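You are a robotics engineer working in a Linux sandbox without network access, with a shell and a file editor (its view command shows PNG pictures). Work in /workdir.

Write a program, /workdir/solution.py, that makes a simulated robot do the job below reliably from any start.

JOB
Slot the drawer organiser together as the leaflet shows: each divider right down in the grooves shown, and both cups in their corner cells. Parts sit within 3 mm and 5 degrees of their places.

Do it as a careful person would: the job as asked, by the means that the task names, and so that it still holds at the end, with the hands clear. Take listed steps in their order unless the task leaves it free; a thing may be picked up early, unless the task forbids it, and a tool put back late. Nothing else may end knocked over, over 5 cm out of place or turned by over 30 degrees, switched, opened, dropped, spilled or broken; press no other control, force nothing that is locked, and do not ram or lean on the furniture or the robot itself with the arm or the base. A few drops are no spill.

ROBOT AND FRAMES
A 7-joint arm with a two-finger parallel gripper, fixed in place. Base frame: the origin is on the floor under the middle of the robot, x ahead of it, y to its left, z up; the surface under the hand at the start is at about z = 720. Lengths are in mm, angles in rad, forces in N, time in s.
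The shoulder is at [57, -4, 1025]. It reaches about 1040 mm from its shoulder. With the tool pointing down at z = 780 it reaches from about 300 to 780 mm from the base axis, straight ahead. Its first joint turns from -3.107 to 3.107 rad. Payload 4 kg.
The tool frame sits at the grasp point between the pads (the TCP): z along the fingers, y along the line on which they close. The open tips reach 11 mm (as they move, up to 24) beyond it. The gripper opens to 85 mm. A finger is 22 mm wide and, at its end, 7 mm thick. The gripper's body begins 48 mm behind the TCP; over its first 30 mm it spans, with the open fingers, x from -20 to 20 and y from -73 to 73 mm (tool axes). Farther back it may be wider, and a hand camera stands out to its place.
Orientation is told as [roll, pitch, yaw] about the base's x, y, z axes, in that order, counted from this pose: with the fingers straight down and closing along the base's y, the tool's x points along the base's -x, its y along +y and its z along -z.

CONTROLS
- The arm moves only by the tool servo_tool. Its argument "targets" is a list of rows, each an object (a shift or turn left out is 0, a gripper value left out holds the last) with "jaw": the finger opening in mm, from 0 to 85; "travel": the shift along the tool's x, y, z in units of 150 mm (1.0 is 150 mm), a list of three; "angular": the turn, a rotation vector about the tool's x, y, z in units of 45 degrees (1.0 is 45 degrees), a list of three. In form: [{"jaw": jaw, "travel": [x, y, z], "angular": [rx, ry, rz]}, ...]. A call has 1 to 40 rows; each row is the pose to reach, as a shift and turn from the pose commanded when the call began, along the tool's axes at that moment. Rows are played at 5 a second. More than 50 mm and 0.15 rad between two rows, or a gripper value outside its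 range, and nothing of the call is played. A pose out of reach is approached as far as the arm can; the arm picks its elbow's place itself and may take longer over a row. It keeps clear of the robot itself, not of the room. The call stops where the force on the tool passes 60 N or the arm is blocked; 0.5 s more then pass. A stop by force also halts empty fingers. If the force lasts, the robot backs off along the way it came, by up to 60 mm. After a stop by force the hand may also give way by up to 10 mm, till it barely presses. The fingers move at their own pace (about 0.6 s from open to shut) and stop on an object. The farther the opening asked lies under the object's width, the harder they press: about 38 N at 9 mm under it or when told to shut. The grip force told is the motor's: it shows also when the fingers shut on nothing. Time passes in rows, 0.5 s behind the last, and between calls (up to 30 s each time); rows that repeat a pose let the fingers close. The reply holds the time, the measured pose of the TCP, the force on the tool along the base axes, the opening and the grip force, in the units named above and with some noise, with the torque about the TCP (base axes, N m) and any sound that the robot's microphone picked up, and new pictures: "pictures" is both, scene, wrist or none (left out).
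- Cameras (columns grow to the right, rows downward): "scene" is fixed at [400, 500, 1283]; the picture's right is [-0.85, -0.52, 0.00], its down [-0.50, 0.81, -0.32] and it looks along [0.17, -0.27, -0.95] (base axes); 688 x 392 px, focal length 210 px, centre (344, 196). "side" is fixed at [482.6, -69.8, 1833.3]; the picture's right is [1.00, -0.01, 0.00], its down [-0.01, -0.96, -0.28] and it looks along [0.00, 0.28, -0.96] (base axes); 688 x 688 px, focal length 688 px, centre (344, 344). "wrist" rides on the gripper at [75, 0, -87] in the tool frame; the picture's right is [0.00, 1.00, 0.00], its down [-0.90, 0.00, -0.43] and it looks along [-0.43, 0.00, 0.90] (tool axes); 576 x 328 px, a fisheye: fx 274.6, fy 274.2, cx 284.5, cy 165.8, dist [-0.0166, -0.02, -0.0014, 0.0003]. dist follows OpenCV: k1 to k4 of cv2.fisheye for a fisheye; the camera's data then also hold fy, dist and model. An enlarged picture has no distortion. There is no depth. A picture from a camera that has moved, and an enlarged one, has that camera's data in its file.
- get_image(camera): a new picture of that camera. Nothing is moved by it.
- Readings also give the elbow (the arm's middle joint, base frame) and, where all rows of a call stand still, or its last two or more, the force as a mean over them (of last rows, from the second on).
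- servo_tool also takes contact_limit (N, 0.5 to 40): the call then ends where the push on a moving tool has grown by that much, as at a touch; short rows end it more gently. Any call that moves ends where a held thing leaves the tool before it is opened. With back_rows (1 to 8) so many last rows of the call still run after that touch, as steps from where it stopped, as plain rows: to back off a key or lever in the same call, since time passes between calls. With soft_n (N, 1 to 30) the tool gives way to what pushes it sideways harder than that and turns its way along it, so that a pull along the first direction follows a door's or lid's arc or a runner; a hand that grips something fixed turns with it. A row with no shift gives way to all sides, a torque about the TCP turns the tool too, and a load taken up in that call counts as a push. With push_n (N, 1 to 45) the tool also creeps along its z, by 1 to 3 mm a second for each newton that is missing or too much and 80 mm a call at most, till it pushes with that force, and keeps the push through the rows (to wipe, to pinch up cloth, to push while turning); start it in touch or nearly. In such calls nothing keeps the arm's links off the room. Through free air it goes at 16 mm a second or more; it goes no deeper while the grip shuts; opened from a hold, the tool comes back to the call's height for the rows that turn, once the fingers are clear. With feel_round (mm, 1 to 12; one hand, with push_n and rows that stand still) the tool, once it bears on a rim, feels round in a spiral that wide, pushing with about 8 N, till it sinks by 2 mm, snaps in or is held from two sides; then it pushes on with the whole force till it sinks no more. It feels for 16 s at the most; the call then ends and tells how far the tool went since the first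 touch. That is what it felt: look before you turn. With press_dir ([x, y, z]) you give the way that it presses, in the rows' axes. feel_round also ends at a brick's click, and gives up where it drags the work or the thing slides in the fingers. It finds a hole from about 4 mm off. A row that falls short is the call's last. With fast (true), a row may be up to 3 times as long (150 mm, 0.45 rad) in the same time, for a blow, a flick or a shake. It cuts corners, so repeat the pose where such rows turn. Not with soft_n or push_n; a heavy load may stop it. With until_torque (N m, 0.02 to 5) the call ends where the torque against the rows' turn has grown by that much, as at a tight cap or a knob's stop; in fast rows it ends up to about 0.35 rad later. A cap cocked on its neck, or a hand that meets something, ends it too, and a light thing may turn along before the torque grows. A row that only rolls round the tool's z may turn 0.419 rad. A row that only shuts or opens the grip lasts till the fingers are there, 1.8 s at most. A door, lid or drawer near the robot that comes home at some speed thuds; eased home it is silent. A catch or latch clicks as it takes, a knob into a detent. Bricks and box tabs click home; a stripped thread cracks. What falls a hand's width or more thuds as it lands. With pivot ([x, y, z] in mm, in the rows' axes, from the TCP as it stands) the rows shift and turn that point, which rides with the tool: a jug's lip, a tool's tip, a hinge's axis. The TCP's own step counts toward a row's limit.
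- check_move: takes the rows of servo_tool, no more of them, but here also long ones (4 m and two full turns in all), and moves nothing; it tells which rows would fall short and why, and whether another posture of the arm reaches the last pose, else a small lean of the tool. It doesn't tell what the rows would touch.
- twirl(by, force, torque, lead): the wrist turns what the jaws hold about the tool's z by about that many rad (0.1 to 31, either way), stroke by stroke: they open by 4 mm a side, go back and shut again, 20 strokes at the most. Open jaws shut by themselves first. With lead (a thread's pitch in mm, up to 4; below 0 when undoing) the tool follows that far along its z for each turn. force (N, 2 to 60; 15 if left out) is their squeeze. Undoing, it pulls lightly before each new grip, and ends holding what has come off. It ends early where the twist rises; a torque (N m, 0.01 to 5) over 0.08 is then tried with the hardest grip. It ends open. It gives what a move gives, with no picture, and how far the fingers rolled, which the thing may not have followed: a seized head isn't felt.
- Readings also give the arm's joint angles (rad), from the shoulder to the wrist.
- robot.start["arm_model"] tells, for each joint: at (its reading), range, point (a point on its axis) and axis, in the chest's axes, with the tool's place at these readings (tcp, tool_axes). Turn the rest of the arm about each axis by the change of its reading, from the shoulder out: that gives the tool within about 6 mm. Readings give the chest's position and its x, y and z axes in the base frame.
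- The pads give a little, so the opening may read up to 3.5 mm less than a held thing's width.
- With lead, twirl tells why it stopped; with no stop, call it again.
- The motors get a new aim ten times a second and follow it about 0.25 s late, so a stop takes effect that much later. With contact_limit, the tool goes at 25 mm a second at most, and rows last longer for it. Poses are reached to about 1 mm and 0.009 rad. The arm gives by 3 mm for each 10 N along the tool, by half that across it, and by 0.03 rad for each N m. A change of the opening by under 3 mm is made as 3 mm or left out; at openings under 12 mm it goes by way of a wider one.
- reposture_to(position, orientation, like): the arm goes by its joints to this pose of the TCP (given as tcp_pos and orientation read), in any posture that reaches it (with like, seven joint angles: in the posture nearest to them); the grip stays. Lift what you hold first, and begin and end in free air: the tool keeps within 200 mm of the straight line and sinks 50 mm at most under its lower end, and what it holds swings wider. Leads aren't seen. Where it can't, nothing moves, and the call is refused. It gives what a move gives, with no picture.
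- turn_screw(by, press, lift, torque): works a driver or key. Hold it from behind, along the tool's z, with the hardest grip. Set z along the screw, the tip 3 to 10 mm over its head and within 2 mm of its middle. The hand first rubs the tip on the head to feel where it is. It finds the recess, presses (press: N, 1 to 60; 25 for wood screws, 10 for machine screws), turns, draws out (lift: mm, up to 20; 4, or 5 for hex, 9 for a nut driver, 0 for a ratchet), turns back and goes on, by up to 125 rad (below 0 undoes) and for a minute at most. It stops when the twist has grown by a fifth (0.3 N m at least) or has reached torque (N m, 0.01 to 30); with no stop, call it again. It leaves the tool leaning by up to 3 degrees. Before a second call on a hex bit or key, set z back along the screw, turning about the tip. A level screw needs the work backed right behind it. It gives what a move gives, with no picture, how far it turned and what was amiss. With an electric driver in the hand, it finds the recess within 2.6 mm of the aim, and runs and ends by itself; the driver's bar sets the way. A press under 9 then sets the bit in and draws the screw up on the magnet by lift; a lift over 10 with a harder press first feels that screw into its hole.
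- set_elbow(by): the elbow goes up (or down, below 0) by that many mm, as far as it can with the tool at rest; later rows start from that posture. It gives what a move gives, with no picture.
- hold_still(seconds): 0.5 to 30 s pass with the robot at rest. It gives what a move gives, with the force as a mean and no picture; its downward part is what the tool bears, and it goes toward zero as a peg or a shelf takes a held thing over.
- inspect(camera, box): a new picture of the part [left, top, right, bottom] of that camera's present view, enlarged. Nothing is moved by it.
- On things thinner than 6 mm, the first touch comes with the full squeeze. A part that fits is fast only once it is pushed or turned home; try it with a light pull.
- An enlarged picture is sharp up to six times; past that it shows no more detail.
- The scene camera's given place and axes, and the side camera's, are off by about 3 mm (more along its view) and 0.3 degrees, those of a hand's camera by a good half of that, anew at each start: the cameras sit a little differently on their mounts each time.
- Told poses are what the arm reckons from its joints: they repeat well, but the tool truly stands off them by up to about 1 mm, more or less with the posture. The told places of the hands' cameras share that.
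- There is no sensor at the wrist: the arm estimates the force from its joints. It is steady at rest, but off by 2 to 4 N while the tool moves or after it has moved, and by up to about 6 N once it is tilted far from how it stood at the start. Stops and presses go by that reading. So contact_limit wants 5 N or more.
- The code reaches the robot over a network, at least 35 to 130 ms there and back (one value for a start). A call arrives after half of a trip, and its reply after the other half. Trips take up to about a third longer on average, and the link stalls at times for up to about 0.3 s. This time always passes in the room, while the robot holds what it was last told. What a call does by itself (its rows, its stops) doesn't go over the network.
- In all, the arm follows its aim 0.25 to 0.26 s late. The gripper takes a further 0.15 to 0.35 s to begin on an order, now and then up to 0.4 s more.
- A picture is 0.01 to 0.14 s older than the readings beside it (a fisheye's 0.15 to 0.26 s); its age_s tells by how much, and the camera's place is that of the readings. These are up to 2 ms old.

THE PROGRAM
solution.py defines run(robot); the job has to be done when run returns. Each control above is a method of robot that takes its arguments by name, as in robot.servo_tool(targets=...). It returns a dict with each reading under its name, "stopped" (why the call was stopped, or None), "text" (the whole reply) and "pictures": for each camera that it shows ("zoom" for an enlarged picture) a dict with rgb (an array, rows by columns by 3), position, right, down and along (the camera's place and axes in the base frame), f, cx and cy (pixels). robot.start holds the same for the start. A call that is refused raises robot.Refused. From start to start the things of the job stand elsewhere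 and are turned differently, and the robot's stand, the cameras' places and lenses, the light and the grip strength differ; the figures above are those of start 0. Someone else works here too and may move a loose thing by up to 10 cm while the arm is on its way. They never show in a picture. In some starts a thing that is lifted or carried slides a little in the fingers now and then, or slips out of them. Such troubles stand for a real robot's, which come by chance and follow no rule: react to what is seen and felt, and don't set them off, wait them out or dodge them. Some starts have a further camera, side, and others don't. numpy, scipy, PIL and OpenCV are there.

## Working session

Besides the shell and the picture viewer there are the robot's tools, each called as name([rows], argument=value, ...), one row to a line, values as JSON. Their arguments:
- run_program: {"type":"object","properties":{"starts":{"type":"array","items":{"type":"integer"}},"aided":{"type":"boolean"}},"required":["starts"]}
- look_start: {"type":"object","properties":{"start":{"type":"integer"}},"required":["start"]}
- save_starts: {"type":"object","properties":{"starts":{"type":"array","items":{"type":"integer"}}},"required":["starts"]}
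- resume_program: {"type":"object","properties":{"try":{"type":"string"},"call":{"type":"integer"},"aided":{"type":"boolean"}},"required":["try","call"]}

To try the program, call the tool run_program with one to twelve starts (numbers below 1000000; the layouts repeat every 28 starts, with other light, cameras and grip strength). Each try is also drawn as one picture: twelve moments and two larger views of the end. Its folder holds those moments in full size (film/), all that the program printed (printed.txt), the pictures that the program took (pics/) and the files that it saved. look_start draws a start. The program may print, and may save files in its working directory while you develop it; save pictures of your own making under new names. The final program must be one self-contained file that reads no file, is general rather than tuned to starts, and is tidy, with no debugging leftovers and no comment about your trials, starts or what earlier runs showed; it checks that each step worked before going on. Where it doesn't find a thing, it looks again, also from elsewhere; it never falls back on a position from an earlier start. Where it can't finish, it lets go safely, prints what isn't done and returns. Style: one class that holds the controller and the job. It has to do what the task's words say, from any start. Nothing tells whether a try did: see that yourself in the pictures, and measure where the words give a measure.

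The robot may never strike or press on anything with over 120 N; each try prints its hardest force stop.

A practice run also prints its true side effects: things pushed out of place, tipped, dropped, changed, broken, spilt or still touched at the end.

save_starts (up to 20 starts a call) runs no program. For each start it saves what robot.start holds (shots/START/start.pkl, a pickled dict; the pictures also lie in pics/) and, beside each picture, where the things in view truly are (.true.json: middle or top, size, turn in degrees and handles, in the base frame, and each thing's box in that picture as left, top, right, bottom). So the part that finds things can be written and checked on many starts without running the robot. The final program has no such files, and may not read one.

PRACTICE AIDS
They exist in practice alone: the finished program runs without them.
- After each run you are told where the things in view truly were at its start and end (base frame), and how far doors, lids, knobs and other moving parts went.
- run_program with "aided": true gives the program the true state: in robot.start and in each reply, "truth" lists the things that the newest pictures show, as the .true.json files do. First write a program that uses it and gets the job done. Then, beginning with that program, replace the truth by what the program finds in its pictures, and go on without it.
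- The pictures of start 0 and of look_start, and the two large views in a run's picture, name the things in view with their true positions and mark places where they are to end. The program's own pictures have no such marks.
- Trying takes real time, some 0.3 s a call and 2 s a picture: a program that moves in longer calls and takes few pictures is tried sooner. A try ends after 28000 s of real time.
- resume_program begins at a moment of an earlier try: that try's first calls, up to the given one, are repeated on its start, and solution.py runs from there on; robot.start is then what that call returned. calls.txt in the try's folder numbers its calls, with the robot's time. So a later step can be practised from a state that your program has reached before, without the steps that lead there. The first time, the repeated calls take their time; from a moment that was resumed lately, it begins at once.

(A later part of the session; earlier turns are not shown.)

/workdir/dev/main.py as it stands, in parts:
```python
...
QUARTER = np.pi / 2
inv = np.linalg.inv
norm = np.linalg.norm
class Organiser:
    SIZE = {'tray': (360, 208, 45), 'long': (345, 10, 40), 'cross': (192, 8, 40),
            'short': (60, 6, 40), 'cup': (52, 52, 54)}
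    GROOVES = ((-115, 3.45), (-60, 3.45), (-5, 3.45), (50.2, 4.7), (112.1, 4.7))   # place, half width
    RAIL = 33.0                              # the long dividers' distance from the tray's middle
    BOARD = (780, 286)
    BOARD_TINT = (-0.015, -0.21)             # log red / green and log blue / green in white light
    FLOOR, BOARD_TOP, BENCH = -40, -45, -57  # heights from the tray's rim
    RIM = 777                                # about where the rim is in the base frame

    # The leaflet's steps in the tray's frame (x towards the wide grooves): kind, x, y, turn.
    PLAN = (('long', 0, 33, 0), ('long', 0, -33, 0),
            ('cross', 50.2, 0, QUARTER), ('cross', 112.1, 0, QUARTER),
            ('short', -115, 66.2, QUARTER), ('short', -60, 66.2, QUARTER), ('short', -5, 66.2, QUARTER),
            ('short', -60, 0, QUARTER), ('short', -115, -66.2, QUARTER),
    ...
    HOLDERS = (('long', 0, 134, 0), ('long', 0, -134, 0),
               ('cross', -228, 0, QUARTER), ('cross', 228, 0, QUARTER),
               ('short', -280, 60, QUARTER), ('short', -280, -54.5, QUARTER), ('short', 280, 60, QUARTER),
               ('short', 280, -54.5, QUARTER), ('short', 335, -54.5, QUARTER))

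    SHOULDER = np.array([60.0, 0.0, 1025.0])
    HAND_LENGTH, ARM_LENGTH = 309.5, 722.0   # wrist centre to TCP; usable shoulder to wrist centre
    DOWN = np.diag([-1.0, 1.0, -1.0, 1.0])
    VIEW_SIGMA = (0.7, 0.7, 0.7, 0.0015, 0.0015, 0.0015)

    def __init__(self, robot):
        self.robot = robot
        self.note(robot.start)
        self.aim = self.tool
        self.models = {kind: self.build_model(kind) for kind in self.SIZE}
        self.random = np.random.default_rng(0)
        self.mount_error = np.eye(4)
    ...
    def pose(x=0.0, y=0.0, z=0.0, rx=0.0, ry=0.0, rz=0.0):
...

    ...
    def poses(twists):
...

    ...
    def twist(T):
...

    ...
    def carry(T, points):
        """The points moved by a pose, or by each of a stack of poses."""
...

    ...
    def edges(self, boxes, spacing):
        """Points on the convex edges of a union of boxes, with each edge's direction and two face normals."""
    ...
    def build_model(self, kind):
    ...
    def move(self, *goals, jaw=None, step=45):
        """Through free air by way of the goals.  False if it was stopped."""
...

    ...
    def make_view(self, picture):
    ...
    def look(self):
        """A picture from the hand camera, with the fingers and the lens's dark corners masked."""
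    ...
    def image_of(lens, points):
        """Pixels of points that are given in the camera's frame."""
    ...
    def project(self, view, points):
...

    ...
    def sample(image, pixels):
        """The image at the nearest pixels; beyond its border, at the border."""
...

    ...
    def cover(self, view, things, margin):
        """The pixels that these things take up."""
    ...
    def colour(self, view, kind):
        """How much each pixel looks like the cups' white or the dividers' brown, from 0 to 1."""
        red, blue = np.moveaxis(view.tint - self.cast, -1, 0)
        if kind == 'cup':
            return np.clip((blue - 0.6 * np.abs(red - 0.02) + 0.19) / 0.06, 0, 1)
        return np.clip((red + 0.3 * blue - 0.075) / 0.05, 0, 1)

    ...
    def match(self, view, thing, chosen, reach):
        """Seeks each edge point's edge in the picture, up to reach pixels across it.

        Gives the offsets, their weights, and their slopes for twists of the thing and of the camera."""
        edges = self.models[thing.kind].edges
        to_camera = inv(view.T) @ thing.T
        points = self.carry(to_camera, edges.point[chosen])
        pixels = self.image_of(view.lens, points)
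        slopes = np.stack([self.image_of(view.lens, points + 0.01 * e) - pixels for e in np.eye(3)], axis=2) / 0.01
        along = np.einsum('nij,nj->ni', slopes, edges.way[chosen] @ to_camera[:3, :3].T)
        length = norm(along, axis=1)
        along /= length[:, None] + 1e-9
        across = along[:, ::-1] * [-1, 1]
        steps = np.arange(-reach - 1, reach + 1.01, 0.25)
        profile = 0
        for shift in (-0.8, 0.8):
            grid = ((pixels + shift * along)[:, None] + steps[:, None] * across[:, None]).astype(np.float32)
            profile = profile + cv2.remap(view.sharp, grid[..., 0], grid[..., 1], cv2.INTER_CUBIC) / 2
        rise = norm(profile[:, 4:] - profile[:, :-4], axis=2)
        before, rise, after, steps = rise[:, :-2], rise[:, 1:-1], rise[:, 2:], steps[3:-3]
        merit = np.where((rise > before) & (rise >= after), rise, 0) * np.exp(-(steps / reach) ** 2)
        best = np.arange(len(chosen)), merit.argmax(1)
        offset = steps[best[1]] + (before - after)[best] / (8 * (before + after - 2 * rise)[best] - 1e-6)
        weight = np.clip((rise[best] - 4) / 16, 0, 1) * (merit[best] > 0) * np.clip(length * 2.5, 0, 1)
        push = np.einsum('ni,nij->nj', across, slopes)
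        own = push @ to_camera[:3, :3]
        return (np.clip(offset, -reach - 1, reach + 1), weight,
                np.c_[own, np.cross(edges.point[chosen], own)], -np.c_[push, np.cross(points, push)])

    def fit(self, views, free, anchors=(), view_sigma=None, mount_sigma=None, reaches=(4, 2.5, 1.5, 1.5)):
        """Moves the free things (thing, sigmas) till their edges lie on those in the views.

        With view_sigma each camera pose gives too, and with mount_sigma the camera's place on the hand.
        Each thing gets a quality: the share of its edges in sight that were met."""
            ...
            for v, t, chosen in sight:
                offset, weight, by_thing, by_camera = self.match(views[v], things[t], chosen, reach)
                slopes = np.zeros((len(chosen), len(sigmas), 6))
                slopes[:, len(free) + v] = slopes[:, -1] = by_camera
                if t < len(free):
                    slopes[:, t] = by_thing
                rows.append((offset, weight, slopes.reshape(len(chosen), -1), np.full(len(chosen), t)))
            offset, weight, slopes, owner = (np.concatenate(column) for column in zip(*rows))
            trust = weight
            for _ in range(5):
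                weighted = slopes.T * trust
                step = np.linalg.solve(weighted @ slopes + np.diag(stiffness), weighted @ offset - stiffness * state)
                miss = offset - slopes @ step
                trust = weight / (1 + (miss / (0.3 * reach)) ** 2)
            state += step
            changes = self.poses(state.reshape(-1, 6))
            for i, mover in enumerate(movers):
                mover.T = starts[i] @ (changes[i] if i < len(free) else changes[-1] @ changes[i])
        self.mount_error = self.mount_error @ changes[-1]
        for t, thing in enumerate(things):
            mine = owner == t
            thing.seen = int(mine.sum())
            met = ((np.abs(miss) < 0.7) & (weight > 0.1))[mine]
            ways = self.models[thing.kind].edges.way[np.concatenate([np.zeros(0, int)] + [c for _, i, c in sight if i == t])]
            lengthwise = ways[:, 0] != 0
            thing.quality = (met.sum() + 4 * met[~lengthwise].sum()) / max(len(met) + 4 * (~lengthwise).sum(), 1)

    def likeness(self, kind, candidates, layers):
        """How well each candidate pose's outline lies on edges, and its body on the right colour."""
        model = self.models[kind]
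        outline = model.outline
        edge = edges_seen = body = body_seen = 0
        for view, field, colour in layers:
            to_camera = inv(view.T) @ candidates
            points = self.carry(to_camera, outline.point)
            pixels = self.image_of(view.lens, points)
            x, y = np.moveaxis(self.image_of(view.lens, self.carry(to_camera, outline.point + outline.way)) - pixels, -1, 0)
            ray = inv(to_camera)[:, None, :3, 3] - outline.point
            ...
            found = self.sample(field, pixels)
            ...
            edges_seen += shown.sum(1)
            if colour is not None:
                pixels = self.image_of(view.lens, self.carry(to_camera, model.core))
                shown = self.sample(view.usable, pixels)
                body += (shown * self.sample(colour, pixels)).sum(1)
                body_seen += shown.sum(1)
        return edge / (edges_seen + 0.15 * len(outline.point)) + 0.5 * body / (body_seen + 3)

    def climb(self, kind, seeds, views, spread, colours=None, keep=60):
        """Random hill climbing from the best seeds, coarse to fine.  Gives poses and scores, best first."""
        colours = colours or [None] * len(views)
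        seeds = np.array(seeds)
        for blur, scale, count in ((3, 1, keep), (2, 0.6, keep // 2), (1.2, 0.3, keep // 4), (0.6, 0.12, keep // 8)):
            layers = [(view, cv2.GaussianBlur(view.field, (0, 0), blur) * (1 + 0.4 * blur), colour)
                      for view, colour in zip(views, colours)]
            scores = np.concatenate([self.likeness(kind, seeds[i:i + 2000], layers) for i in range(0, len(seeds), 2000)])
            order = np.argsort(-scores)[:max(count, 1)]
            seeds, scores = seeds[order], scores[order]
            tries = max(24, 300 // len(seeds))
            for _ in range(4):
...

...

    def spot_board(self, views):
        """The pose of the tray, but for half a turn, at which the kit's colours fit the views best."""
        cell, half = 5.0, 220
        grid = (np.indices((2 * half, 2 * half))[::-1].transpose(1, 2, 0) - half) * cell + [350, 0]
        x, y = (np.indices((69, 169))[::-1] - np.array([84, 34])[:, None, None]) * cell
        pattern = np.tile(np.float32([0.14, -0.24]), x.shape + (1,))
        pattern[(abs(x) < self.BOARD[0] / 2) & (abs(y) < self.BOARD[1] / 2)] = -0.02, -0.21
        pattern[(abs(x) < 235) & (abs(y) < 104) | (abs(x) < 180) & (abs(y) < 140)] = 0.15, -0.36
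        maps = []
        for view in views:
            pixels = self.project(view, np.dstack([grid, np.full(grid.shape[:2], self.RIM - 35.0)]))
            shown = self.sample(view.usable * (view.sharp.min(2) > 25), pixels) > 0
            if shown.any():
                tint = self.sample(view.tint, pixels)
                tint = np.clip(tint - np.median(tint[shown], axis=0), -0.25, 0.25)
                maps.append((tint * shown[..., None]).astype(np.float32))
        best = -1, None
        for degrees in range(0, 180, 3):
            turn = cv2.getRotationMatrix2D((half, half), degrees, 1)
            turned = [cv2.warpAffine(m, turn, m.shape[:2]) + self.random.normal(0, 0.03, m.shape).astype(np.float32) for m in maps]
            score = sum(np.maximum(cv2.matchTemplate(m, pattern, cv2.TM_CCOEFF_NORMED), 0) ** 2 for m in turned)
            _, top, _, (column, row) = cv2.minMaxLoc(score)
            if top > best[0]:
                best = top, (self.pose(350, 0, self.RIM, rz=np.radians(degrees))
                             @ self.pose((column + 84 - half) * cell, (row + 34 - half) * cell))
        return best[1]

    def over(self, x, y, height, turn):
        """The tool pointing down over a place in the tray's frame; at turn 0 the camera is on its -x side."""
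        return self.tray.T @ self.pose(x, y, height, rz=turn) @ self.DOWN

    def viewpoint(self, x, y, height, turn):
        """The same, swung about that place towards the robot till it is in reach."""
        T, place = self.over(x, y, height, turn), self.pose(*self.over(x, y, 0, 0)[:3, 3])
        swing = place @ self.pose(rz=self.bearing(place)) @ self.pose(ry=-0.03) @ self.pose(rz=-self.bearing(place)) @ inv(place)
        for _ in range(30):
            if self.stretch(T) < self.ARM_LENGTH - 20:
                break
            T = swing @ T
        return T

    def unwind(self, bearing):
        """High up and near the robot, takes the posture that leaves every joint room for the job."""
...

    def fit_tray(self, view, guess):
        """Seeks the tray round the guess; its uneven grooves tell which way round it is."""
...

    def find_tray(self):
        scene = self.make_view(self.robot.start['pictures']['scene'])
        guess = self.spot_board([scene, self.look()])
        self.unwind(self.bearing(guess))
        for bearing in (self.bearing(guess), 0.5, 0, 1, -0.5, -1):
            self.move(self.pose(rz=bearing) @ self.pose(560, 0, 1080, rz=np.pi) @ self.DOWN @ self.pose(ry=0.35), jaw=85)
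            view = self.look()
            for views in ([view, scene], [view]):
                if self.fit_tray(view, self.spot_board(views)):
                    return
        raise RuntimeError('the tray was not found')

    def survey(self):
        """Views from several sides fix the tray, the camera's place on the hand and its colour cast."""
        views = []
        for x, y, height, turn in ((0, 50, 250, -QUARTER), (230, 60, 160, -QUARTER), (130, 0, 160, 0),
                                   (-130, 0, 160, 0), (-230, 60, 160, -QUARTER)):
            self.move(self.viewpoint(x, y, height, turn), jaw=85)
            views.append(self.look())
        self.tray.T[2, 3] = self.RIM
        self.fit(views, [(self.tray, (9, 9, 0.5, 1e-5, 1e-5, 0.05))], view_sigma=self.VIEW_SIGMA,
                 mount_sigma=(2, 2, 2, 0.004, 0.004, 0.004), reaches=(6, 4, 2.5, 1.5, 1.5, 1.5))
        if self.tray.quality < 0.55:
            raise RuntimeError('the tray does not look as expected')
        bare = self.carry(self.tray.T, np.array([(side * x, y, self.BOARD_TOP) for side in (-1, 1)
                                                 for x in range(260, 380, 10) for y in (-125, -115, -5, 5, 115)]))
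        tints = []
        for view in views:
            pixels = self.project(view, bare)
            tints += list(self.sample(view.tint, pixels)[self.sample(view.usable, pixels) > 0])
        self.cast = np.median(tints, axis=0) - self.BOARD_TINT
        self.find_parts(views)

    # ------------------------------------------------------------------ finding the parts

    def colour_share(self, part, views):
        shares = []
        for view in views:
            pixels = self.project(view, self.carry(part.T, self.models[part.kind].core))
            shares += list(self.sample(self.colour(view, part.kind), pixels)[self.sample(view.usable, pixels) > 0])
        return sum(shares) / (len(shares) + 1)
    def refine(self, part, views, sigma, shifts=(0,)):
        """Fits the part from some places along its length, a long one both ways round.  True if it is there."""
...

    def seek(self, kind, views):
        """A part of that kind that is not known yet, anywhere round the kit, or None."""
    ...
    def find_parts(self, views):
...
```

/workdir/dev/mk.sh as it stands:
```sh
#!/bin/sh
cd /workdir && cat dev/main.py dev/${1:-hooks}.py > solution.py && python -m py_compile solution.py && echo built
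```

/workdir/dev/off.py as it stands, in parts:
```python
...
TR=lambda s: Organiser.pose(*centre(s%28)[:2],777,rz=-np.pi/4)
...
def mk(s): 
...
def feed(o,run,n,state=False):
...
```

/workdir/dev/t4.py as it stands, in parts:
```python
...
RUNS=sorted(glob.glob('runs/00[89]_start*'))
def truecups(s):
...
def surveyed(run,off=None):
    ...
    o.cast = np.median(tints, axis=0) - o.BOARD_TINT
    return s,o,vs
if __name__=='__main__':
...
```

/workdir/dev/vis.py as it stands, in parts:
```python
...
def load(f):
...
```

View /workdir/v/a.png

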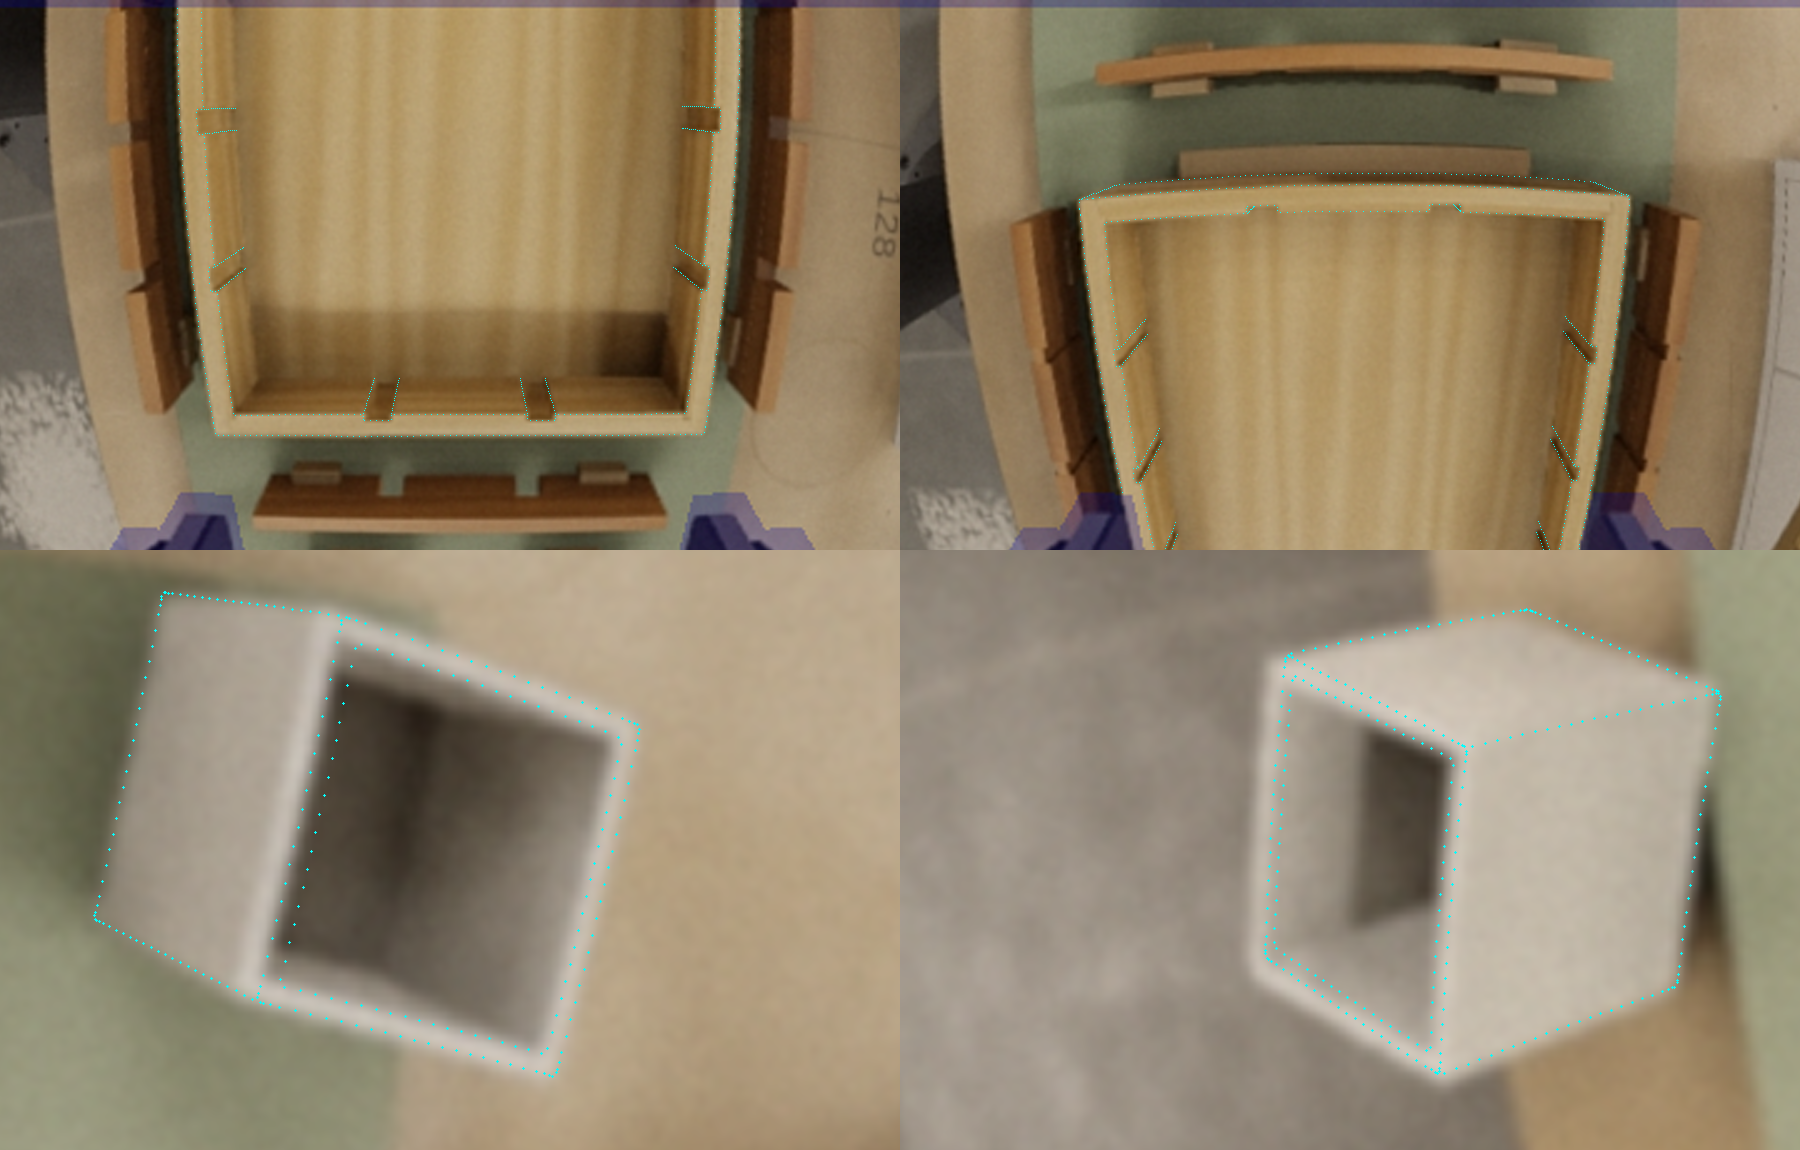

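```bash
cd /workdir && python - <<'EOF'
s=open('dev/main.py').read()
old=s[s.index("        rise = norm(profile[:, 4:] - profile[:, :-4], axis=2)"):s.index("        before, rise, after, steps =")]
new='''        push = np.einsum('ni,nij->nj', across, slopes)
        own = push @ to_camera[:3, :3]
        change = profile[:, 4:] - profile[:, :-4]
        rise = norm(change, axis=2)
        if thing.kind in ('tray', 'cup'):    # a rim is brighter than what lies beside it
            normal = (edges.n1 + edges.n2)[chosen]
            outwards = (own * normal)[:, :2].sum(1) * (normal[:, 2] > 0)
            rise[change.sum(2) * outwards[:, None] > 0] = 0
'''
s=s.replace(old,new)
s=s.replace("""        push = np.einsum('ni,nij->nj', across, slopes)
        own = push @ to_camera[:3, :3]
        return (np.clip""","        return (np.clip")
open('dev/main.py','w').write(s)
EOF
python dev/t4.py | cut -c1-130
cat > dev/t6.py <<'EOF'
from t4 import *
for run in RUNS:
    s=int(run.split('start')[1]); o=mk(s); v=feed(o,run[5:],2); t=time.time()
    out=[]
    T=o.spot_board([v]); d=o.twist(inv(TR(s))@T); out.append(np.r_[d[:2],(np.degrees(d[5])+90)%180-90].round())
    for turn in (0,np.pi):
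        o.tray=Record(kind='tray',T=TR(s)@o.pose(rz=turn)); v.T=v.told
        o.fit([v], [(o.tray, (9, 9, 9, 1e-5, 1e-5, 0.05))], view_sigma=(0.1, 0.1, 0.1, 0.004, 0.004, 0.004)); out.append(round(o.tray.quality,2))
    v.T=v.told; o.fit_tray(v,T); d=o.twist(inv(TR(s))@o.tray.T)
    print(s,*out,round(o.tray.quality,2),d[[0,1,2,5]],round(time.time()-t,1))
EOF
python dev/t6.py
```

```text
1 [ 0.61  0.65  0.81 -0.52 -2.34 -1.19  0.45  1.06  0.03  0.22  0.79] [0.17 0.21 0.28 0.72 0.65 0.26]
9 [ 0.22 -1.64  3.26 -1.27 -2.19 -0.36  0.38  0.4   0.23  0.47  0.72] [0.06 0.28 0.19 0.83 0.42 0.32]
112 [-1.18  0.27  1.06  4.37  6.2   3.43  1.83 -1.82  0.01 -1.    0.61] [2.95 0.19 0.32 1.08 1.63 0.35]
118 [-0.2   1.25  0.04  4.33 -0.14 -1.71  1.88 -1.27 -0.16 -1.85  0.69] [2.86 0.18 0.58 1.21 1.08 0.65]
119 [-0.49  2.5   0.32  1.15  6.41  0.24  1.73 -1.51 -0.11 -1.34  0.71] [3.16 0.22 0.91 1.82 1.24 0.79]
122 [ 0.88 -0.55 -1.77 -1.3  -0.27 -0.97 -0.58  0.46 -0.08  1.37  0.79] [0.08 0.23 0.22 0.98 0.48 0.37]
123 [ 1.17  1.53  2.82 -0.04 -0.58  2.59  0.31 -0.05  0.13  1.53  0.82] [0.27 0.16 0.2  0.63 0.72 0.5 ]
127 [ 2.02 -0.27  4.3   3.49 -0.29  0.49 -0.04 -0.17  0.23 -1.    0.75] [0.21 0.23 0.32 0.84 0.43 0.43]
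130 [-0.73 -0.56  1.32 -2.56  2.46 -0.59 -0.18  0.03  0.09 -0.49  0.8 ] [0.18 0.3  0.29 1.2  0.1  0.58]
132 [-1.62  3.15  3.14 -3.92  7.47  3.98  0.73 -0.81  0.06  1.18  0.72] [3.05 0.36 0.81 1.44 1.41 0.71]
134 [ 1.88  2.38  2.77  0.98 -3.34 -0.99  0.82  0.94  0.1  -0.33  0.68] [0.17 0.17 0.45 1.41 0.74 0.78]
135 [ 1.92 -0.07  1.22 -0.73  0.48 -2.87 -0.13  0.27  0.07  0.37  0.77] [0.08 0.18 0.14 1.01 0.43 0.32]
137 [-0.81  0.31  0.02 -0.27  0.21 -1.4   0.4   0.49 -0.01  0.2   0.79] [0.12 0.16 0.29 0.43 0.61 0.41]
139 [ 1.    1.06  1.84  2.17 -1.24 -2.74  0.28  0.1   0.07 -1.64  0.77] [0.09 0.53 0.63 1.   0.65 0.87]
[ 0.33  0.72  1.51  0.42  0.92 -0.15  0.56 -0.13  0.05 -0.17  0.74] [1.16 1.3  1.56 2.4  3.31 2.05 0.74 0.86 0.11 1.07 0.05]
1 [-8. 12.  0.] 0.69 0.63 0.69 [ 0.79  2.53  2.05 -0.  ] 1.7
9 [637.  42. -90.] 0.56 0.57 0.2 [601.95  -4.36 -21.46   1.57] 1.7
112 [616.  -1.  51.] 0.55 0.51 0.22 [589.59   3.96  14.87  -2.41] 1.6
118 [-13.   7.   0.] 0.64 0.6 0.63 [-0.8  -0.75  0.41 -0.  ] 1.7
119 [597.  47.  72.] 0.69 0.62 0.17 [521.56  38.4    1.14   1.4 ] 1.6
122 [-13.  12.   0.] 0.65 0.62 0.65 [-1.88  0.99 -1.52  0.  ] 1.6
123 [-35. 141.  72.] 0.75 0.73 0.28 [-78.11  94.32  13.16  -2.01] 1.5
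127 [-52.  19.  87.] 0.64 0.6 0.2 [-85.26  37.02 -16.73  -1.57] 1.6
130 [-52.  29.  87.] 0.7 0.59 0.22 [-83.57  38.93 -18.05  -1.57] 1.6
132 [-183.   42.  -90.] 0.81 0.8 0.19 [-136.73    8.49    6.53    1.58] 1.6
134 [-49.  32. -87.] 0.59 0.54 0.27 [-75.2   80.5    4.52  -1.57] 1.6
135 [12. 12.  0.] 0.55 0.54 0.55 [-2.28  1.6   1.9  -0.  ] 1.7
137 [12. -8.  0.] 0.74 0.59 0.74 [ 1.25  1.71  0.5  -0.  ] 1.6
139 [12. 12.  0.] 0.6 0.55 0.6 [-0.15  1.81  2.2  -0.  ] 1.7
```

```bash
cd /workdir && python - <<'EOF'
s=open('dev/main.py').read()
old=s[s.index("    def spot_board(self, views):"):s.index("    def over(self, x, y, height, turn):")]
new='''    def spot_board(self, views):
        """Poses of the tray, best first, at which the kit's colours fit the views; y points away from the robot."""
        x, y = (self.random.uniform(-1, 1, (250, 2)) * [420, 170]).T
        pattern = np.tile(np.float32([0.14, -0.24]), (len(x), 1))
        pattern[(abs(x) < self.BOARD[0] / 2) & (abs(y) < self.BOARD[1] / 2)] = self.BOARD_TINT
        pattern[(abs(x) < 235) & (abs(y) < 104) | (abs(x) < 180) & (abs(y) < 140)] = 0.15, -0.36
        cell, origin = 5, np.array([-400, -1300])
        grid = np.dstack([np.indices((520, 360))[::-1].transpose(1, 2, 0) * cell + origin, np.full((520, 360), self.RIM - 35)])
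        maps = []
        for view in views:
            pixels = self.project(view, grid)
            shown = self.sample(view.usable * (view.sharp.min(2) > 25), pixels)
            tint = self.sample(view.tint, pixels)
            maps.append((np.clip(tint - np.median(tint[shown > 0], axis=0), -0.25, 0.25), shown))

        def agreement(candidates):
            cells = (self.carry(candidates, np.c_[x, y, 0 * x])[..., :2] - origin) / cell
            score = 0
            for tint, shown in maps:
                weight = self.sample(shown, cells).astype(np.float32)[..., None]
                count = weight.sum(1, keepdims=True) + 1
                a, b = ((v - (v * weight).sum(1, keepdims=True) / count) * weight for v in (self.sample(tint, cells), pattern))
                match = (a * b).sum((1, 2)) / np.sqrt(((a * a).sum((1, 2)) + 0.2) * ((b * b).sum((1, 2)) + 0.2))
                score += np.maximum(match, 0) ** 2 * np.sqrt(count.ravel())
            return score

        twists = self.random.uniform([150, -700, self.RIM, 0, 0, 0], [850, 700, self.RIM, 0, 0, np.pi], (20000, 6))
        candidates = self.poses(twists)
        scores = np.concatenate([agreement(part) for part in np.split(candidates, 20)])
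        found = []
        for _ in range(8):
            best = candidates[scores.argmax()]
            scores[(norm(candidates[:, :2, 3] - best[:2, 3], axis=1) < 90) & (abs(candidates[:, :2, 0] @ best[:2, 0]) > 0.9)] = 0
            for scale in (1, 0.5, 0.25):
                trials = best @ self.poses(self.random.normal(size=(200, 6)) * [25, 25, 0, 0, 0, 0.1] * scale)
                trial_scores = agreement(trials)
                best = trials[trial_scores.argmax()]
            found.append((trial_scores.max(), best if best[:2, 1] @ best[:2, 3] > 0 else best @ self.pose(rz=np.pi)))
        return [T for _, T in sorted(found, key=lambda entry: -entry[0])]

'''
s=s.replace(old,new)
old=s[s.index("    def fit_tray(self, view, guess):"):s.index("        bare = self.carry(")]
new='''    def find_tray(self):
        scene = self.make_view(self.robot.start['pictures']['scene'])
        likely = self.bearing(self.spot_board([scene, self.look()])[0])
        self.unwind(likely)
        for bearing in (likely, 0.5, 0, 1, -0.5, -1):
            self.move(self.pose(rz=bearing) @ self.pose(560, 0, 1080, rz=np.pi) @ self.DOWN @ self.pose(ry=0.25), jaw=85)
            view = self.look()
            for guess in self.spot_board([scene, view]):
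                seeds = guess @ self.poses(self.random.uniform(-1, 1, (3000, 6)) * [40, 40, 5, 0, 0, 0.15])
                self.tray = Record(kind='tray', T=self.climb('tray', seeds, [view], np.array([5, 5, 3, 0, 0, 0.02]), keep=32)[0][0])
                self.fit([view], [(self.tray, (9, 9, 9, 1e-5, 1e-5, 0.05))])
                if self.tray.quality > 0.42:
                    return
        raise RuntimeError('the tray was not found')

    def survey(self):
        """Views from several sides fix the tray and the camera's place on the hand, and show the parts."""
        views = []
        for x, y, height, turn in ((0, 50, 250, -QUARTER), (230, 60, 160, -QUARTER), (130, 0, 160, 0),
                                   (-130, 0, 160, 0), (-230, 60, 160, -QUARTER)):
            self.move(self.viewpoint(x, y, height, turn), jaw=85)
            views.append(self.look())
        self.calibrate(views)
        self.balance(views)
        self.find_parts(views)

    def calibrate(self, views):
        """Fits the tray and the camera's mount; the uneven grooves tell which way round the tray is."""
        guess, fits = self.pose(z=self.RIM - self.tray.T[2, 3]) @ self.tray.T, []
        for turn in (0, np.pi):
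            for shift in ((0, 0), (3, 0), (-3, 0), (0, 3), (0, -3)):
                self.tray.T, self.mount_error = guess @ self.pose(*shift, rz=turn), np.eye(4)
                for view in views:
                    view.T = view.told
                self.fit(views, [(self.tray, (9, 9, 0.3, 1e-5, 1e-5, 0.05))], view_sigma=self.VIEW_SIGMA,
                         mount_sigma=(2, 2, 2, 0.004, 0.004, 0.004), reaches=(6, 4, 2.5, 1.5, 1.5))
                fits.append((self.tray.quality, self.tray.T, self.mount_error, [view.T for view in views]))
        self.tray.quality, self.tray.T, self.mount_error, cameras = max(fits, key=lambda fit: fit[0])
        for view, T in zip(views, cameras):
            view.T = T
        if self.tray.quality < 0.5:
            raise RuntimeError('the tray does not look as expected')

    def balance(self, views):
        """Reads the camera's colour cast off the bare board."""
'''
s=s.replace(old,new)
s=s.replace("        self.cast = np.median(tints, axis=0) - self.BOARD_TINT\n        self.find_parts(views)\n","        self.cast = np.median(tints, axis=0) - self.BOARD_TINT\n")
s=s.replace("            trust = weight\n","            trust = weight = weight * (1.5 / reach) ** 2\n").replace("(weight > 0.1))[mine]","(weight > 0.1))[mine]")
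s=s.replace("VIEW_SIGMA = (0.7, 0.7, 0.7, 0.0015, 0.0015, 0.0015)","VIEW_SIGMA = (0.3, 0.3, 0.3, 0.001, 0.001, 0.001)")
open('dev/main.py','w').write(s)
s=open('dev/t4.py').read()
old=s[s.index("    o.tray=Record"):s.index("    return s,o,vs")]
s=s.replace(old,"    o.tray=Record(kind='tray',T=TR(s)@o.pose(*np.random.default_rng(s).uniform(-3,3,2)))\n    o.calibrate(vs); o.balance(vs)\n")
open('dev/t4.py','w').write(s)
EOF
sed -i 's/^        self.tray.quality, self.tray.T, self.mount_error, cameras = max(fits, key=lambda fit: fit\[0\])/&\n        print(np.array([f[0] for f in fits]))#DBG/' dev/main.py
time python dev/t4.py | cut -c1-130; sed -i '/#DBG/d' dev/main.py
cat > dev/t6.py <<'EOF'
from t4 import *
def err(o,s,T):
    d=o.twist(inv(TR(s))@T); return np.r_[d[:2],(np.degrees(d[5])+90)%180-90].round()
for s in range(28):
    o=mk(s); o.robot.pic=o.robot.start['pictures']['wrist']; t=time.time()
    sc=o.make_view(o.robot.start['pictures']['scene'])
    Ts=o.spot_board([sc,o.look()]); e=[err(o,s,T) for T in Ts]; ok=[i for i,x in enumerate(e) if (abs(x)<[40,40,9]).all()]
    print(s,e[0],ok,end='; ')
print(round(time.time()-t,1))
for run in RUNS:
    s=int(run.split('start')[1]); o=mk(s); v=feed(o,run[5:],2); sc=o.make_view(o.robot.start['pictures']['scene'])
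    for vs in ([v],[v,sc]):
        Ts=o.spot_board(vs); e=[err(o,s,T) for T in Ts]; ok=[i for i,x in enumerate(e) if (abs(x)<[40,40,9]).all()]
        print(s,e[0],ok,end='; ')
    print()
EOF
python dev/t6.py
```

```text
[0.79 0.79 0.79 0.79 0.79 0.71 0.71 0.71 0.71 0.71]
1 [ 0.66  0.62  0.9  -0.91 -2.56 -1.18  0.55  0.92  0.01  0.11  0.79] [0.1  0.07 0.17 0.31 0.56 0.2 ]
[0.72 0.73 0.72 0.72 0.72 0.66 0.66 0.66 0.66 0.66]
9 [ 0.22 -1.8   3.46 -1.63 -2.51 -0.32  0.34  0.29  0.09  0.29  0.73] [0.04 0.11 0.09 0.37 0.27 0.29]
[0.69 0.69 0.56 0.69 0.69 0.64 0.64 0.52 0.64 0.64]
112 [ 1.34 -1.51  0.65  4.02  3.2   1.92 -0.06 -0.14  0.03 -0.23  0.69] [0.09 0.12 0.12 0.7  0.41 0.14]
[0.76 0.76 0.77 0.76 0.77 0.68 0.68 0.68 0.68 0.68]
118 [ 2.38 -0.47 -0.35  3.3  -3.94 -5.16  0.15  0.1  -0.    0.61  0.77] [0.09 0.07 0.12 0.55 0.37 0.48]
[0.78 0.63 0.78 0.78 0.78 0.69 0.55 0.69 0.69 0.69]
119 [ 2.15  0.57  0.12 -0.08  2.76 -2.41 -0.09  0.02 -0.01  0.32  0.78] [0.08 0.08 0.17 1.15 0.32 0.45]
[0.79 0.79 0.79 0.79 0.79 0.7  0.7  0.7  0.7  0.7 ]
122 [ 0.9  -0.69 -1.83 -1.76 -0.42 -1.04 -0.65  0.43 -0.03  1.34  0.79] [0.02 0.11 0.14 0.6  0.32 0.36]
[0.81 0.81 0.81 0.82 0.81 0.75 0.74 0.75 0.75 0.75]
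123 [ 1.29  1.62  3.   -0.15 -0.86  2.96  0.42 -0.18  0.06  1.16  0.82] [0.19 0.07 0.13 0.49 0.52 0.4 ]
[0.75 0.75 0.75 0.75 0.75 0.69 0.69 0.69 0.69 0.69]
127 [ 2.06 -0.36  4.46  3.22 -0.29  0.42  0.01 -0.23  0.07 -0.91  0.75] [0.12 0.11 0.2  0.66 0.43 0.22]
[0.8  0.8  0.8  0.8  0.8  0.72 0.73 0.72 0.72 0.73]
130 [-1.01 -0.96  1.44 -4.08  2.92 -0.99 -0.26 -0.16  0.04 -0.09  0.8 ] [0.08 0.19 0.21 0.85 0.16 0.63]
[0.8  0.8  0.8  0.8  0.8  0.71 0.71 0.71 0.71 0.72]
132 [ 0.67  1.15  3.04 -5.46  4.61  2.32 -1.08  0.68  0.05  2.1   0.8 ] [0.1  0.15 0.11 0.63 0.31 0.53]
[0.69 0.68 0.68 0.68 0.68 0.63 0.63 0.63 0.63 0.63]
134 [ 2.09  2.38  2.92  0.54 -4.06 -0.6   0.89  0.79  0.04 -0.93  0.69] [0.1  0.07 0.27 0.89 0.66 0.59]
[0.76 0.76 0.76 0.77 0.76 0.69 0.69 0.69 0.69 0.69]
135 [ 1.93 -0.13  1.31 -1.    0.42 -3.08 -0.12  0.17  0.03  0.54  0.77] [0.06 0.04 0.09 0.61 0.38 0.26]
[0.78 0.79 0.78 0.79 0.79 0.7  0.7  0.7  0.7  0.7 ]
137 [-0.87  0.23  0.08 -0.66  0.15 -1.65  0.38  0.37 -0.01  0.41  0.79] [0.09 0.08 0.16 0.15 0.35 0.34]
[0.77 0.77 0.77 0.77 0.77 0.7  0.7  0.7  0.7  0.7 ]
139 [ 1.08  1.11  1.86  1.89 -1.5  -3.28  0.36 -0.07  0.02 -1.29  0.77] [0.11 0.25 0.4  0.64 0.49 0.61]
[ 1.07  0.13  1.5  -0.2  -0.15 -0.86  0.06  0.21  0.03  0.25  0.77] [1.03 1.15 1.67 2.61 2.61 2.19 0.49 0.36 0.03 0.89 0.04]
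0 [ 4. 35.  6.] [0, 1]; 1 [-7. 20. -3.] [0]; 2 [-38. -20.  -6.] [0, 3]; 3 [-5. -1. -2.] [0]; 4 [1. 3. 1.] [0]; 5 [ 2. 32.  2.] [0]; 6 [3. 8. 1.] [0]; 7 [ 0. 32.  5.] [0]; 8 [ -7.  25. -55.] []; 9 [-7.  7. -3.] [0]; 10 [-0. 31.  6.] [0]; 11 [ 173. -713.  -42.] []; 12 [ 3. 39.  8.] [0, 1]; 13 [-61.   7.  -4.] []; 14 [-11.  -1.  -1.] [0]; 15 [-1.  2. -1.] [0, 1]; 16 [ 4. 27.  5.] [0]; 17 [-58.   6.  -5.] []; 18 [-44.  42. -76.] [2]; 19 [16.  9. -5.] [0]; 20 [-4. 37.  8.] [0]; 21 [ 1. 14.  3.] [0]; 22 [  3. -15.  -1.] [0]; 23 [-8. 14. -3.] [0]; 24 [-10.  -1.  -2.] [0]; 25 [-12.  -1.  -3.] [0]; 26 [-4.  6. -2.] [0, 1]; 27 [  0. -14.   1.] [0, 1]; 1.6
1 [-8. 34.  6.] [0]; 1 [24. 53. 11.] [2]; 
9 [-7. 26.  7.] [0]; 9 [26. 55. 10.] []; 
112 [-9. 27.  3.] [0]; 112 [ 26.  38. -12.] []; 
118 [-7.  2. -1.] [0]; 118 [-70.  41. -82.] []; 
119 [-10.  25.   7.] [0, 1]; 119 [37. 26. -9.] []; 
122 [-21.   0.  -8.] [0, 1]; 122 [21. 45. 10.] [1, 2]; 
123 [-21.  -4. -35.] [1]; 123 [ -2. -21.  25.] [2]; 
127 [ 52. -32.  41.] [2]; 127 [-57.  19.  86.] []; 
130 [-11.  29.   6.] [0]; 130 [-49.  23.  84.] []; 
132 [ 603. -144.  -54.] []; 132 [22. 49. 12.] []; 
134 [-17.  -7.  -7.] [0]; 134 [-46.  58. -90.] []; 
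135 [ 4. 13.  2.] [0]; 135 [-8. 55. 10.] []; 
137 [-11.  24.   6.] [0, 1]; 137 [-54.  40. -85.] []; 
139 [-21. -11.  -8.] [0]; 139 [ 31.  32. -11.] []; 
real	0m51.305s
user	1m25.276s
sys	0m0.092s
```

```bash
cd /workdir && cat > dev/t6.py <<'EOF'
from t4 import *
def err(o,s,T):
    d=o.twist(inv(TR(s))@T); return np.r_[d[:2],(np.degrees(d[5])+90)%180-90].round()
def yellow(v):
    y=v.tint[...,0]-v.tint[...,1]; lit=(v.usable>0)&(v.sharp.min(2)>25)
    a,b=np.percentile(y[lit],(50,85)); return np.clip((y-a)/(b-a),0,1)*lit
def go(o,vs,n):
    seeds=o.poses(o.random.uniform([150,-700,777,0,0,0],[850,700,777,0,0,np.pi],(n,6)))
    return o.climb('tray',seeds,vs,np.array([14,14,3,0,0,0.07]),[yellow(v) for v in vs],keep=160)
for run in RUNS:
    s=int(run.split('start')[1]); o=mk(s); v=feed(o,run[5:],2); t=time.time()
    Ts,sc=go(o,[v],20000); e=[err(o,s,T) for T in Ts]; ok=[i for i,x in enumerate(e) if (abs(x)<[8,8,2]).all()]
    print(s,e[0],len(ok),sc[0].round(2),max([x for i,x in enumerate(sc) if i not in ok]+[0]).__round__(2),round(time.time()-t,1))
for s in range(28):
    o=mk(s); o.robot.pic=o.robot.start['pictures']['wrist']; t=time.time()
    sc=o.make_view(o.robot.start['pictures']['scene'])
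    Ts,sc=go(o,[sc,o.look()],20000); e=[err(o,s,T) for T in Ts]; ok=[i for i,x in enumerate(e) if (abs(x)<[12,12,3]).all()]
    print(s,e[0],len(ok),end='; ')
EOF
export OMP_NUM_THREADS=1 OPENBLAS_NUM_THREADS=1; time python dev/t6.py
```

```text
1 [ 1.  3. -0.] 20 1.14 0 1.4
9 [1. 1. 0.] 20 1.08 0 1.3
112 [-3. -1. -0.] 20 1.06 0 1.4
118 [-0. -1. -0.] 20 1.14 0 1.3
119 [-3.  1. -0.] 20 1.12 0 1.3
122 [-2.  1. -0.] 20 1.15 0 1.3
123 [0. 2. 0.] 20 1.16 0 1.3
127 [-2. -1.  0.] 20 1.14 0 1.3
130 [-1.  1. -0.] 20 1.11 0 1.3
132 [-6.  5.  0.] 18 1.07 1.04 1.3
134 [ 2.  5. -0.] 20 1.14 0 1.2
135 [-1.  2. -0.] 20 1.07 0 1.4
137 [ 1.  1. -0.] 20 1.11 0 1.4
139 [ 0.  1. -0.] 20 1.13 0 1.4
0 [ 2.  1. -0.] 20; 1 [-2.  1.  0.] 20; 2 [ 3.  2. -0.] 20; 3 [-1. -0. -0.] 20; 4 [1. 1. 0.] 20; 5 [ 1. -1.  1.] 20; 6 [ 2. -0.  0.] 20; 7 [ 1.  0. -0.] 20; 8 [ 2. -2. -0.] 20; 9 [ 0. -2.  0.] 20; 10 [-1.  1.  0.] 20; 11 [ 2. -1.  0.] 20; 12 [ 6. -0.  0.] 20; 13 [-3. -4. -0.] 20; 14 [-2. -3. -0.] 20; 15 [-0.  1. -0.] 20; 16 [ 6. -1. -0.] 20; 17 [ 1. -4.  0.] 20; 18 [ 1. -1. -1.] 20; 19 [1. 2. 0.] 20; 20 [ 3. -7.  0.] 20; 21 [-0. -1. -0.] 20; 22 [-2. -0. -0.] 20; 23 [1. 2. 0.] 20; 24 [-1. -1.  0.] 20; 25 [ 4. -3.  0.] 20; 26 [ 1. -0.  0.] 20; 27 [ 3. -0.  1.] 20; 
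real	1m34.120s
user	1m27.624s
sys	0m6.402s
```

```bash
cd /workdir && python - <<'EOF'
s=open('dev/main.py').read()
old=s[s.index("    def spot_board(self, views):"):s.index("    def over(self, x, y, height, turn):")]
new='''    def spot_tray(self, views):
        """The likeliest pose of the tray anywhere before the robot, its y pointing away from the robot."""
        seeds = self.poses(self.random.uniform([150, -700, self.RIM, 0, 0, 0], [850, 700, self.RIM, 0, 0, np.pi], (25000, 6)))
        colours = [self.colour(view, 'tray') for view in views]
        T = self.climb('tray', seeds, views, np.array([14, 14, 3, 0, 0, 0.07]), colours, keep=160)[0]
        return T if T[:2, 1] @ T[:2, 3] > 0 else T @ self.pose(rz=np.pi)

'''
s=s.replace(old,new)
s=s.replace('''        """How much each pixel looks like the cups' white or the dividers' brown, from 0 to 1."""
        red, blue = np.moveaxis(view.tint - self.cast, -1, 0)
''','''        """How much each pixel looks like the tray's yellow, the cups' white or the dividers' brown, from 0 to 1."""
        red, blue = np.moveaxis(view.tint - self.cast, -1, 0)
        if kind == 'tray':
            lit = (view.usable > 0) & (view.sharp.min(2) > 25)
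            low, high = np.percentile((red - blue)[lit], (50, 85))
            return np.clip((red - blue - low) / (high - low + 1e-3), 0, 1) * lit
''')
old=s[s.index("    def find_tray(self):"):s.index("    def survey(self):")]
new='''    def find_tray(self):
        likely = self.bearing(self.spot_tray([self.make_view(self.robot.start['pictures']['scene']), self.look()]))
        self.unwind(likely)
        for bearing in (likely, 0.5, 0, 1, -0.5, -1):
            self.move(self.pose(rz=bearing) @ self.pose(560, 0, 1080, rz=np.pi) @ self.DOWN @ self.pose(ry=0.25), jaw=85)
            view = self.look()
            self.tray = Record(kind='tray', T=self.spot_tray([view]))
            self.fit([view], [(self.tray, (9, 9, 9, 1e-5, 1e-5, 0.05))])
            if self.tray.quality > 0.4:
                return
        raise RuntimeError('the tray was not found')

'''
s=s.replace(old,new)
s=s.replace('''        """Random hill climbing from the best seeds, coarse to fine.  Gives poses and scores, best first."""
        colours = colours or [None] * len(views)
        seeds = np.array(seeds)
''','''        """Random hill climbing from the best seeds, coarse to fine.  Gives poses, best first."""
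''').replace("def climb(self, kind, seeds, views, spread, colours=None, keep=60):","def climb(self, kind, seeds, views, spread, colours, keep):")
s=s.replace("        order = np.argsort(-scores)\n        return seeds[order], scores[order]\n","        return seeds[np.argsort(-scores)]\n")
s=s.replace('''            if colour is not None:
                pixels = self.image_of(view.lens, self.carry(to_camera, model.core))
                shown = self.sample(view.usable, pixels)
                body += (shown * self.sample(colour, pixels)).sum(1)
                body_seen += shown.sum(1)
''','''            pixels = self.image_of(view.lens, self.carry(to_camera, model.core))
            shown = self.sample(view.usable, pixels)
            body += (shown * self.sample(colour, pixels)).sum(1)
            body_seen += shown.sum(1)
''')
s=s.replace("    BOARD = (780, 286)\n","")
old=s[s.index("    def seek(self, kind, views):"):]
new='''    def seek_in(self, kind, views, colours, middle):
        """The best fit of a part that stands within 100 mm of that place in the tray's frame, or None."""
        places = np.r_[middle, -25] + self.random.uniform(-1, 1, (5000, 3)) * [100, 100, 0]
        votes = seen = 0
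        for view, colour in zip(views, colours):
            pixels = self.project(view, self.carry(self.tray.T, places))
            shown = self.sample(view.usable, pixels).astype(int)
            votes, seen = votes + shown * self.sample(colour, pixels), seen + shown
        places = places[votes > 0.6 * seen]
        if len(places) < 10:
            return None
        twists = np.zeros((6000, 6))
        twists[:, :2] = self.random.choice(places, len(twists))[:, :2]
        twists[:, 2] = self.random.choice([self.BOARD_TOP, self.BENCH], len(twists)) + self.SIZE[kind][2]
        twists[:, 5] = self.random.uniform(-np.pi, np.pi, len(twists))
        seeds = self.tray.T @ self.poses(twists)
        if kind == 'cup':
            tilts = self.random.normal(size=twists.shape) * [0, 0, 0, 0.15, 0.15, 0]
            seeds = seeds @ self.pose(z=-27) @ self.poses(tilts) @ self.pose(z=27)
            spread, sigma = (5, 5, 5, 0.12, 0.12, 0.15), (3, 3, 3, 0.1, 0.1, 0.1)
        else:
            spread, sigma = (8, 4, 2, 0, 0, 8 / self.SIZE[kind][0]), (5, 3, 2, 0.01, 0.01, 0.05)
        found = []
        for T in self.climb(kind, seeds, views, np.array(spread), colours, keep=64):
            part = Record(kind=kind, T=T, step=None)
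            if all(norm(T[:3, 3] - other.T[:3, 3]) > 15 for other in self.parts) and self.refine(part, views, sigma, (0, -4, 4)):
                found.append(part)
        return max(found, key=lambda part: part.quality, default=None)

    def seek(self, kind, views, near):
        """A part of that kind that is not known yet, sought outwards from a place in the tray's frame, or None."""
        colours = [self.colour(view, kind) * ~self.cover(view, self.parts, 2) for view in views]
        tiles = [near] + sorted(((x, y) for x in range(-450, 451, 180) for y in (-170, 0, 170)),
                                key=lambda tile: norm(np.subtract(tile, near)))
        for middle in tiles:
            part = self.seek_in(kind, views, colours, middle)
            if part:
                self.parts.append(part)
                return part
        return None

    def find_parts(self, views):
        empty = []
        for kind, x, y, turn in self.HOLDERS:
            part = Record(kind=kind, T=self.tray.T @ self.pose(x, y, self.BOARD_TOP + 40, rz=turn), step=None)
            if self.refine(part, views, (3, 2, 0.5, 0.005, 0.005, 0.02)):
                self.parts.append(part)
            else:
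                empty.append((kind, (x, y)))
        for kind, near in empty + [('cup', (-370, 60)), ('cup', (370, 60))]:
            self.seek(kind, views, near)
'''
s=s.replace(old,new)
open('dev/main.py','w').write(s)
EOF
cat > dev/t7.py <<'EOF'
from t4 import *
import os
for run in RUNS[int(sys.argv[1])::2]:
    c='/tmp/sv_%s.pkl'%run[5:]
    if not os.path.exists(c): pickle.dump(surveyed(run),open(c,'wb'))
    s,o,vs=pickle.load(open(c,'rb')); t=time.time(); o.models={k:o.build_model(k) for k in o.SIZE}
    o.find_parts(vs); out=''
    for p in o.parts:
        if p.kind=='cup':
            c=(p.T@o.pose(z=-27))[:3,3]; tr=min(truecups(s),key=lambda x:norm(c-x['centre']))
            out+=' %s q%.2f tilt %.0f/%d'%((c-tr['centre']).round(),p.quality,np.degrees(np.arccos(p.T[2,2])),tr['tilt'])
    print(s,len(o.parts),out,[round(float(p.quality),2) for p in o.parts if p.kind=='long'],round(time.time()-t,1))
EOF
export OMP_NUM_THREADS=1 OPENBLAS_NUM_THREADS=1; python dev/t7.py 0 & python dev/t7.py 1; wait
```

```text
1 11  [ 0. -0. -1.] q0.93 tilt 0/0 [1. 1. 0.] q0.84 tilt 1/0 [0.77, 0.67] 5.1
112 11  [ 0. -0.  1.] q0.69 tilt 16/15 [ 1. -1. -1.] q0.70 tilt 1/0 [0.69, 0.6] 6.1
119 11  [ 0. -0.  0.] q0.82 tilt 0/0 [ 1. -1. -1.] q0.83 tilt 18/18 [0.79, 0.66] 4.1
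123 11  [-0. -0. -0.] q0.95 tilt 1/0 [ 2. -0. -1.] q0.85 tilt 16/16 [0.7, 0.68] 3.9
130 11  [-0.  1. -0.] q0.93 tilt 1/0 [-0. -0. -0.] q0.81 tilt 0/0 [0.69, 0.7] 4.2
134 11  [ 2. -0.  1.] q0.80 tilt 1/0 [ 2. -0. -1.] q0.72 tilt 18/17 [0.56, 0.6] 13.0
137 11  [ 0.  0. -1.] q0.94 tilt 0/0 [ 1. -1. -0.] q0.94 tilt 0/0 [0.76, 0.73] 4.3
9 10  [0. 1. 1.] q0.81 tilt 14/14 [0.65, 0.64] 46.7
118 11  [-0.  0.  0.] q0.73 tilt 0/0 [ 2. -1. -0.] q0.77 tilt 15/15 [0.71, 0.65] 5.7
122 11  [-1.  2. -0.] q0.81 tilt 2/0 [-0.  1. -1.] q0.85 tilt 0/0 [0.79, 0.68] 4.8
127 11  [-0.  0.  0.] q0.86 tilt 0/0 [ 2. -2. -1.] q0.80 tilt 13/13 [0.66, 0.62] 5.5
132 11  [-1.  2. -0.] q0.90 tilt 0/0 [ 315. -125.  -35.] q0.54 tilt 37/0 [0.81, 0.71] 27.7
135 11  [-1.  0. -0.] q0.91 tilt 1/0 [ 2. -0. -0.] q0.84 tilt 15/15 [0.78, 0.64] 4.5
139 11  [-0. -0. -0.] q0.91 tilt 0/0 [ 0. -1. -0.] q0.83 tilt 1/0 [0.74, 0.63] 4.3
```

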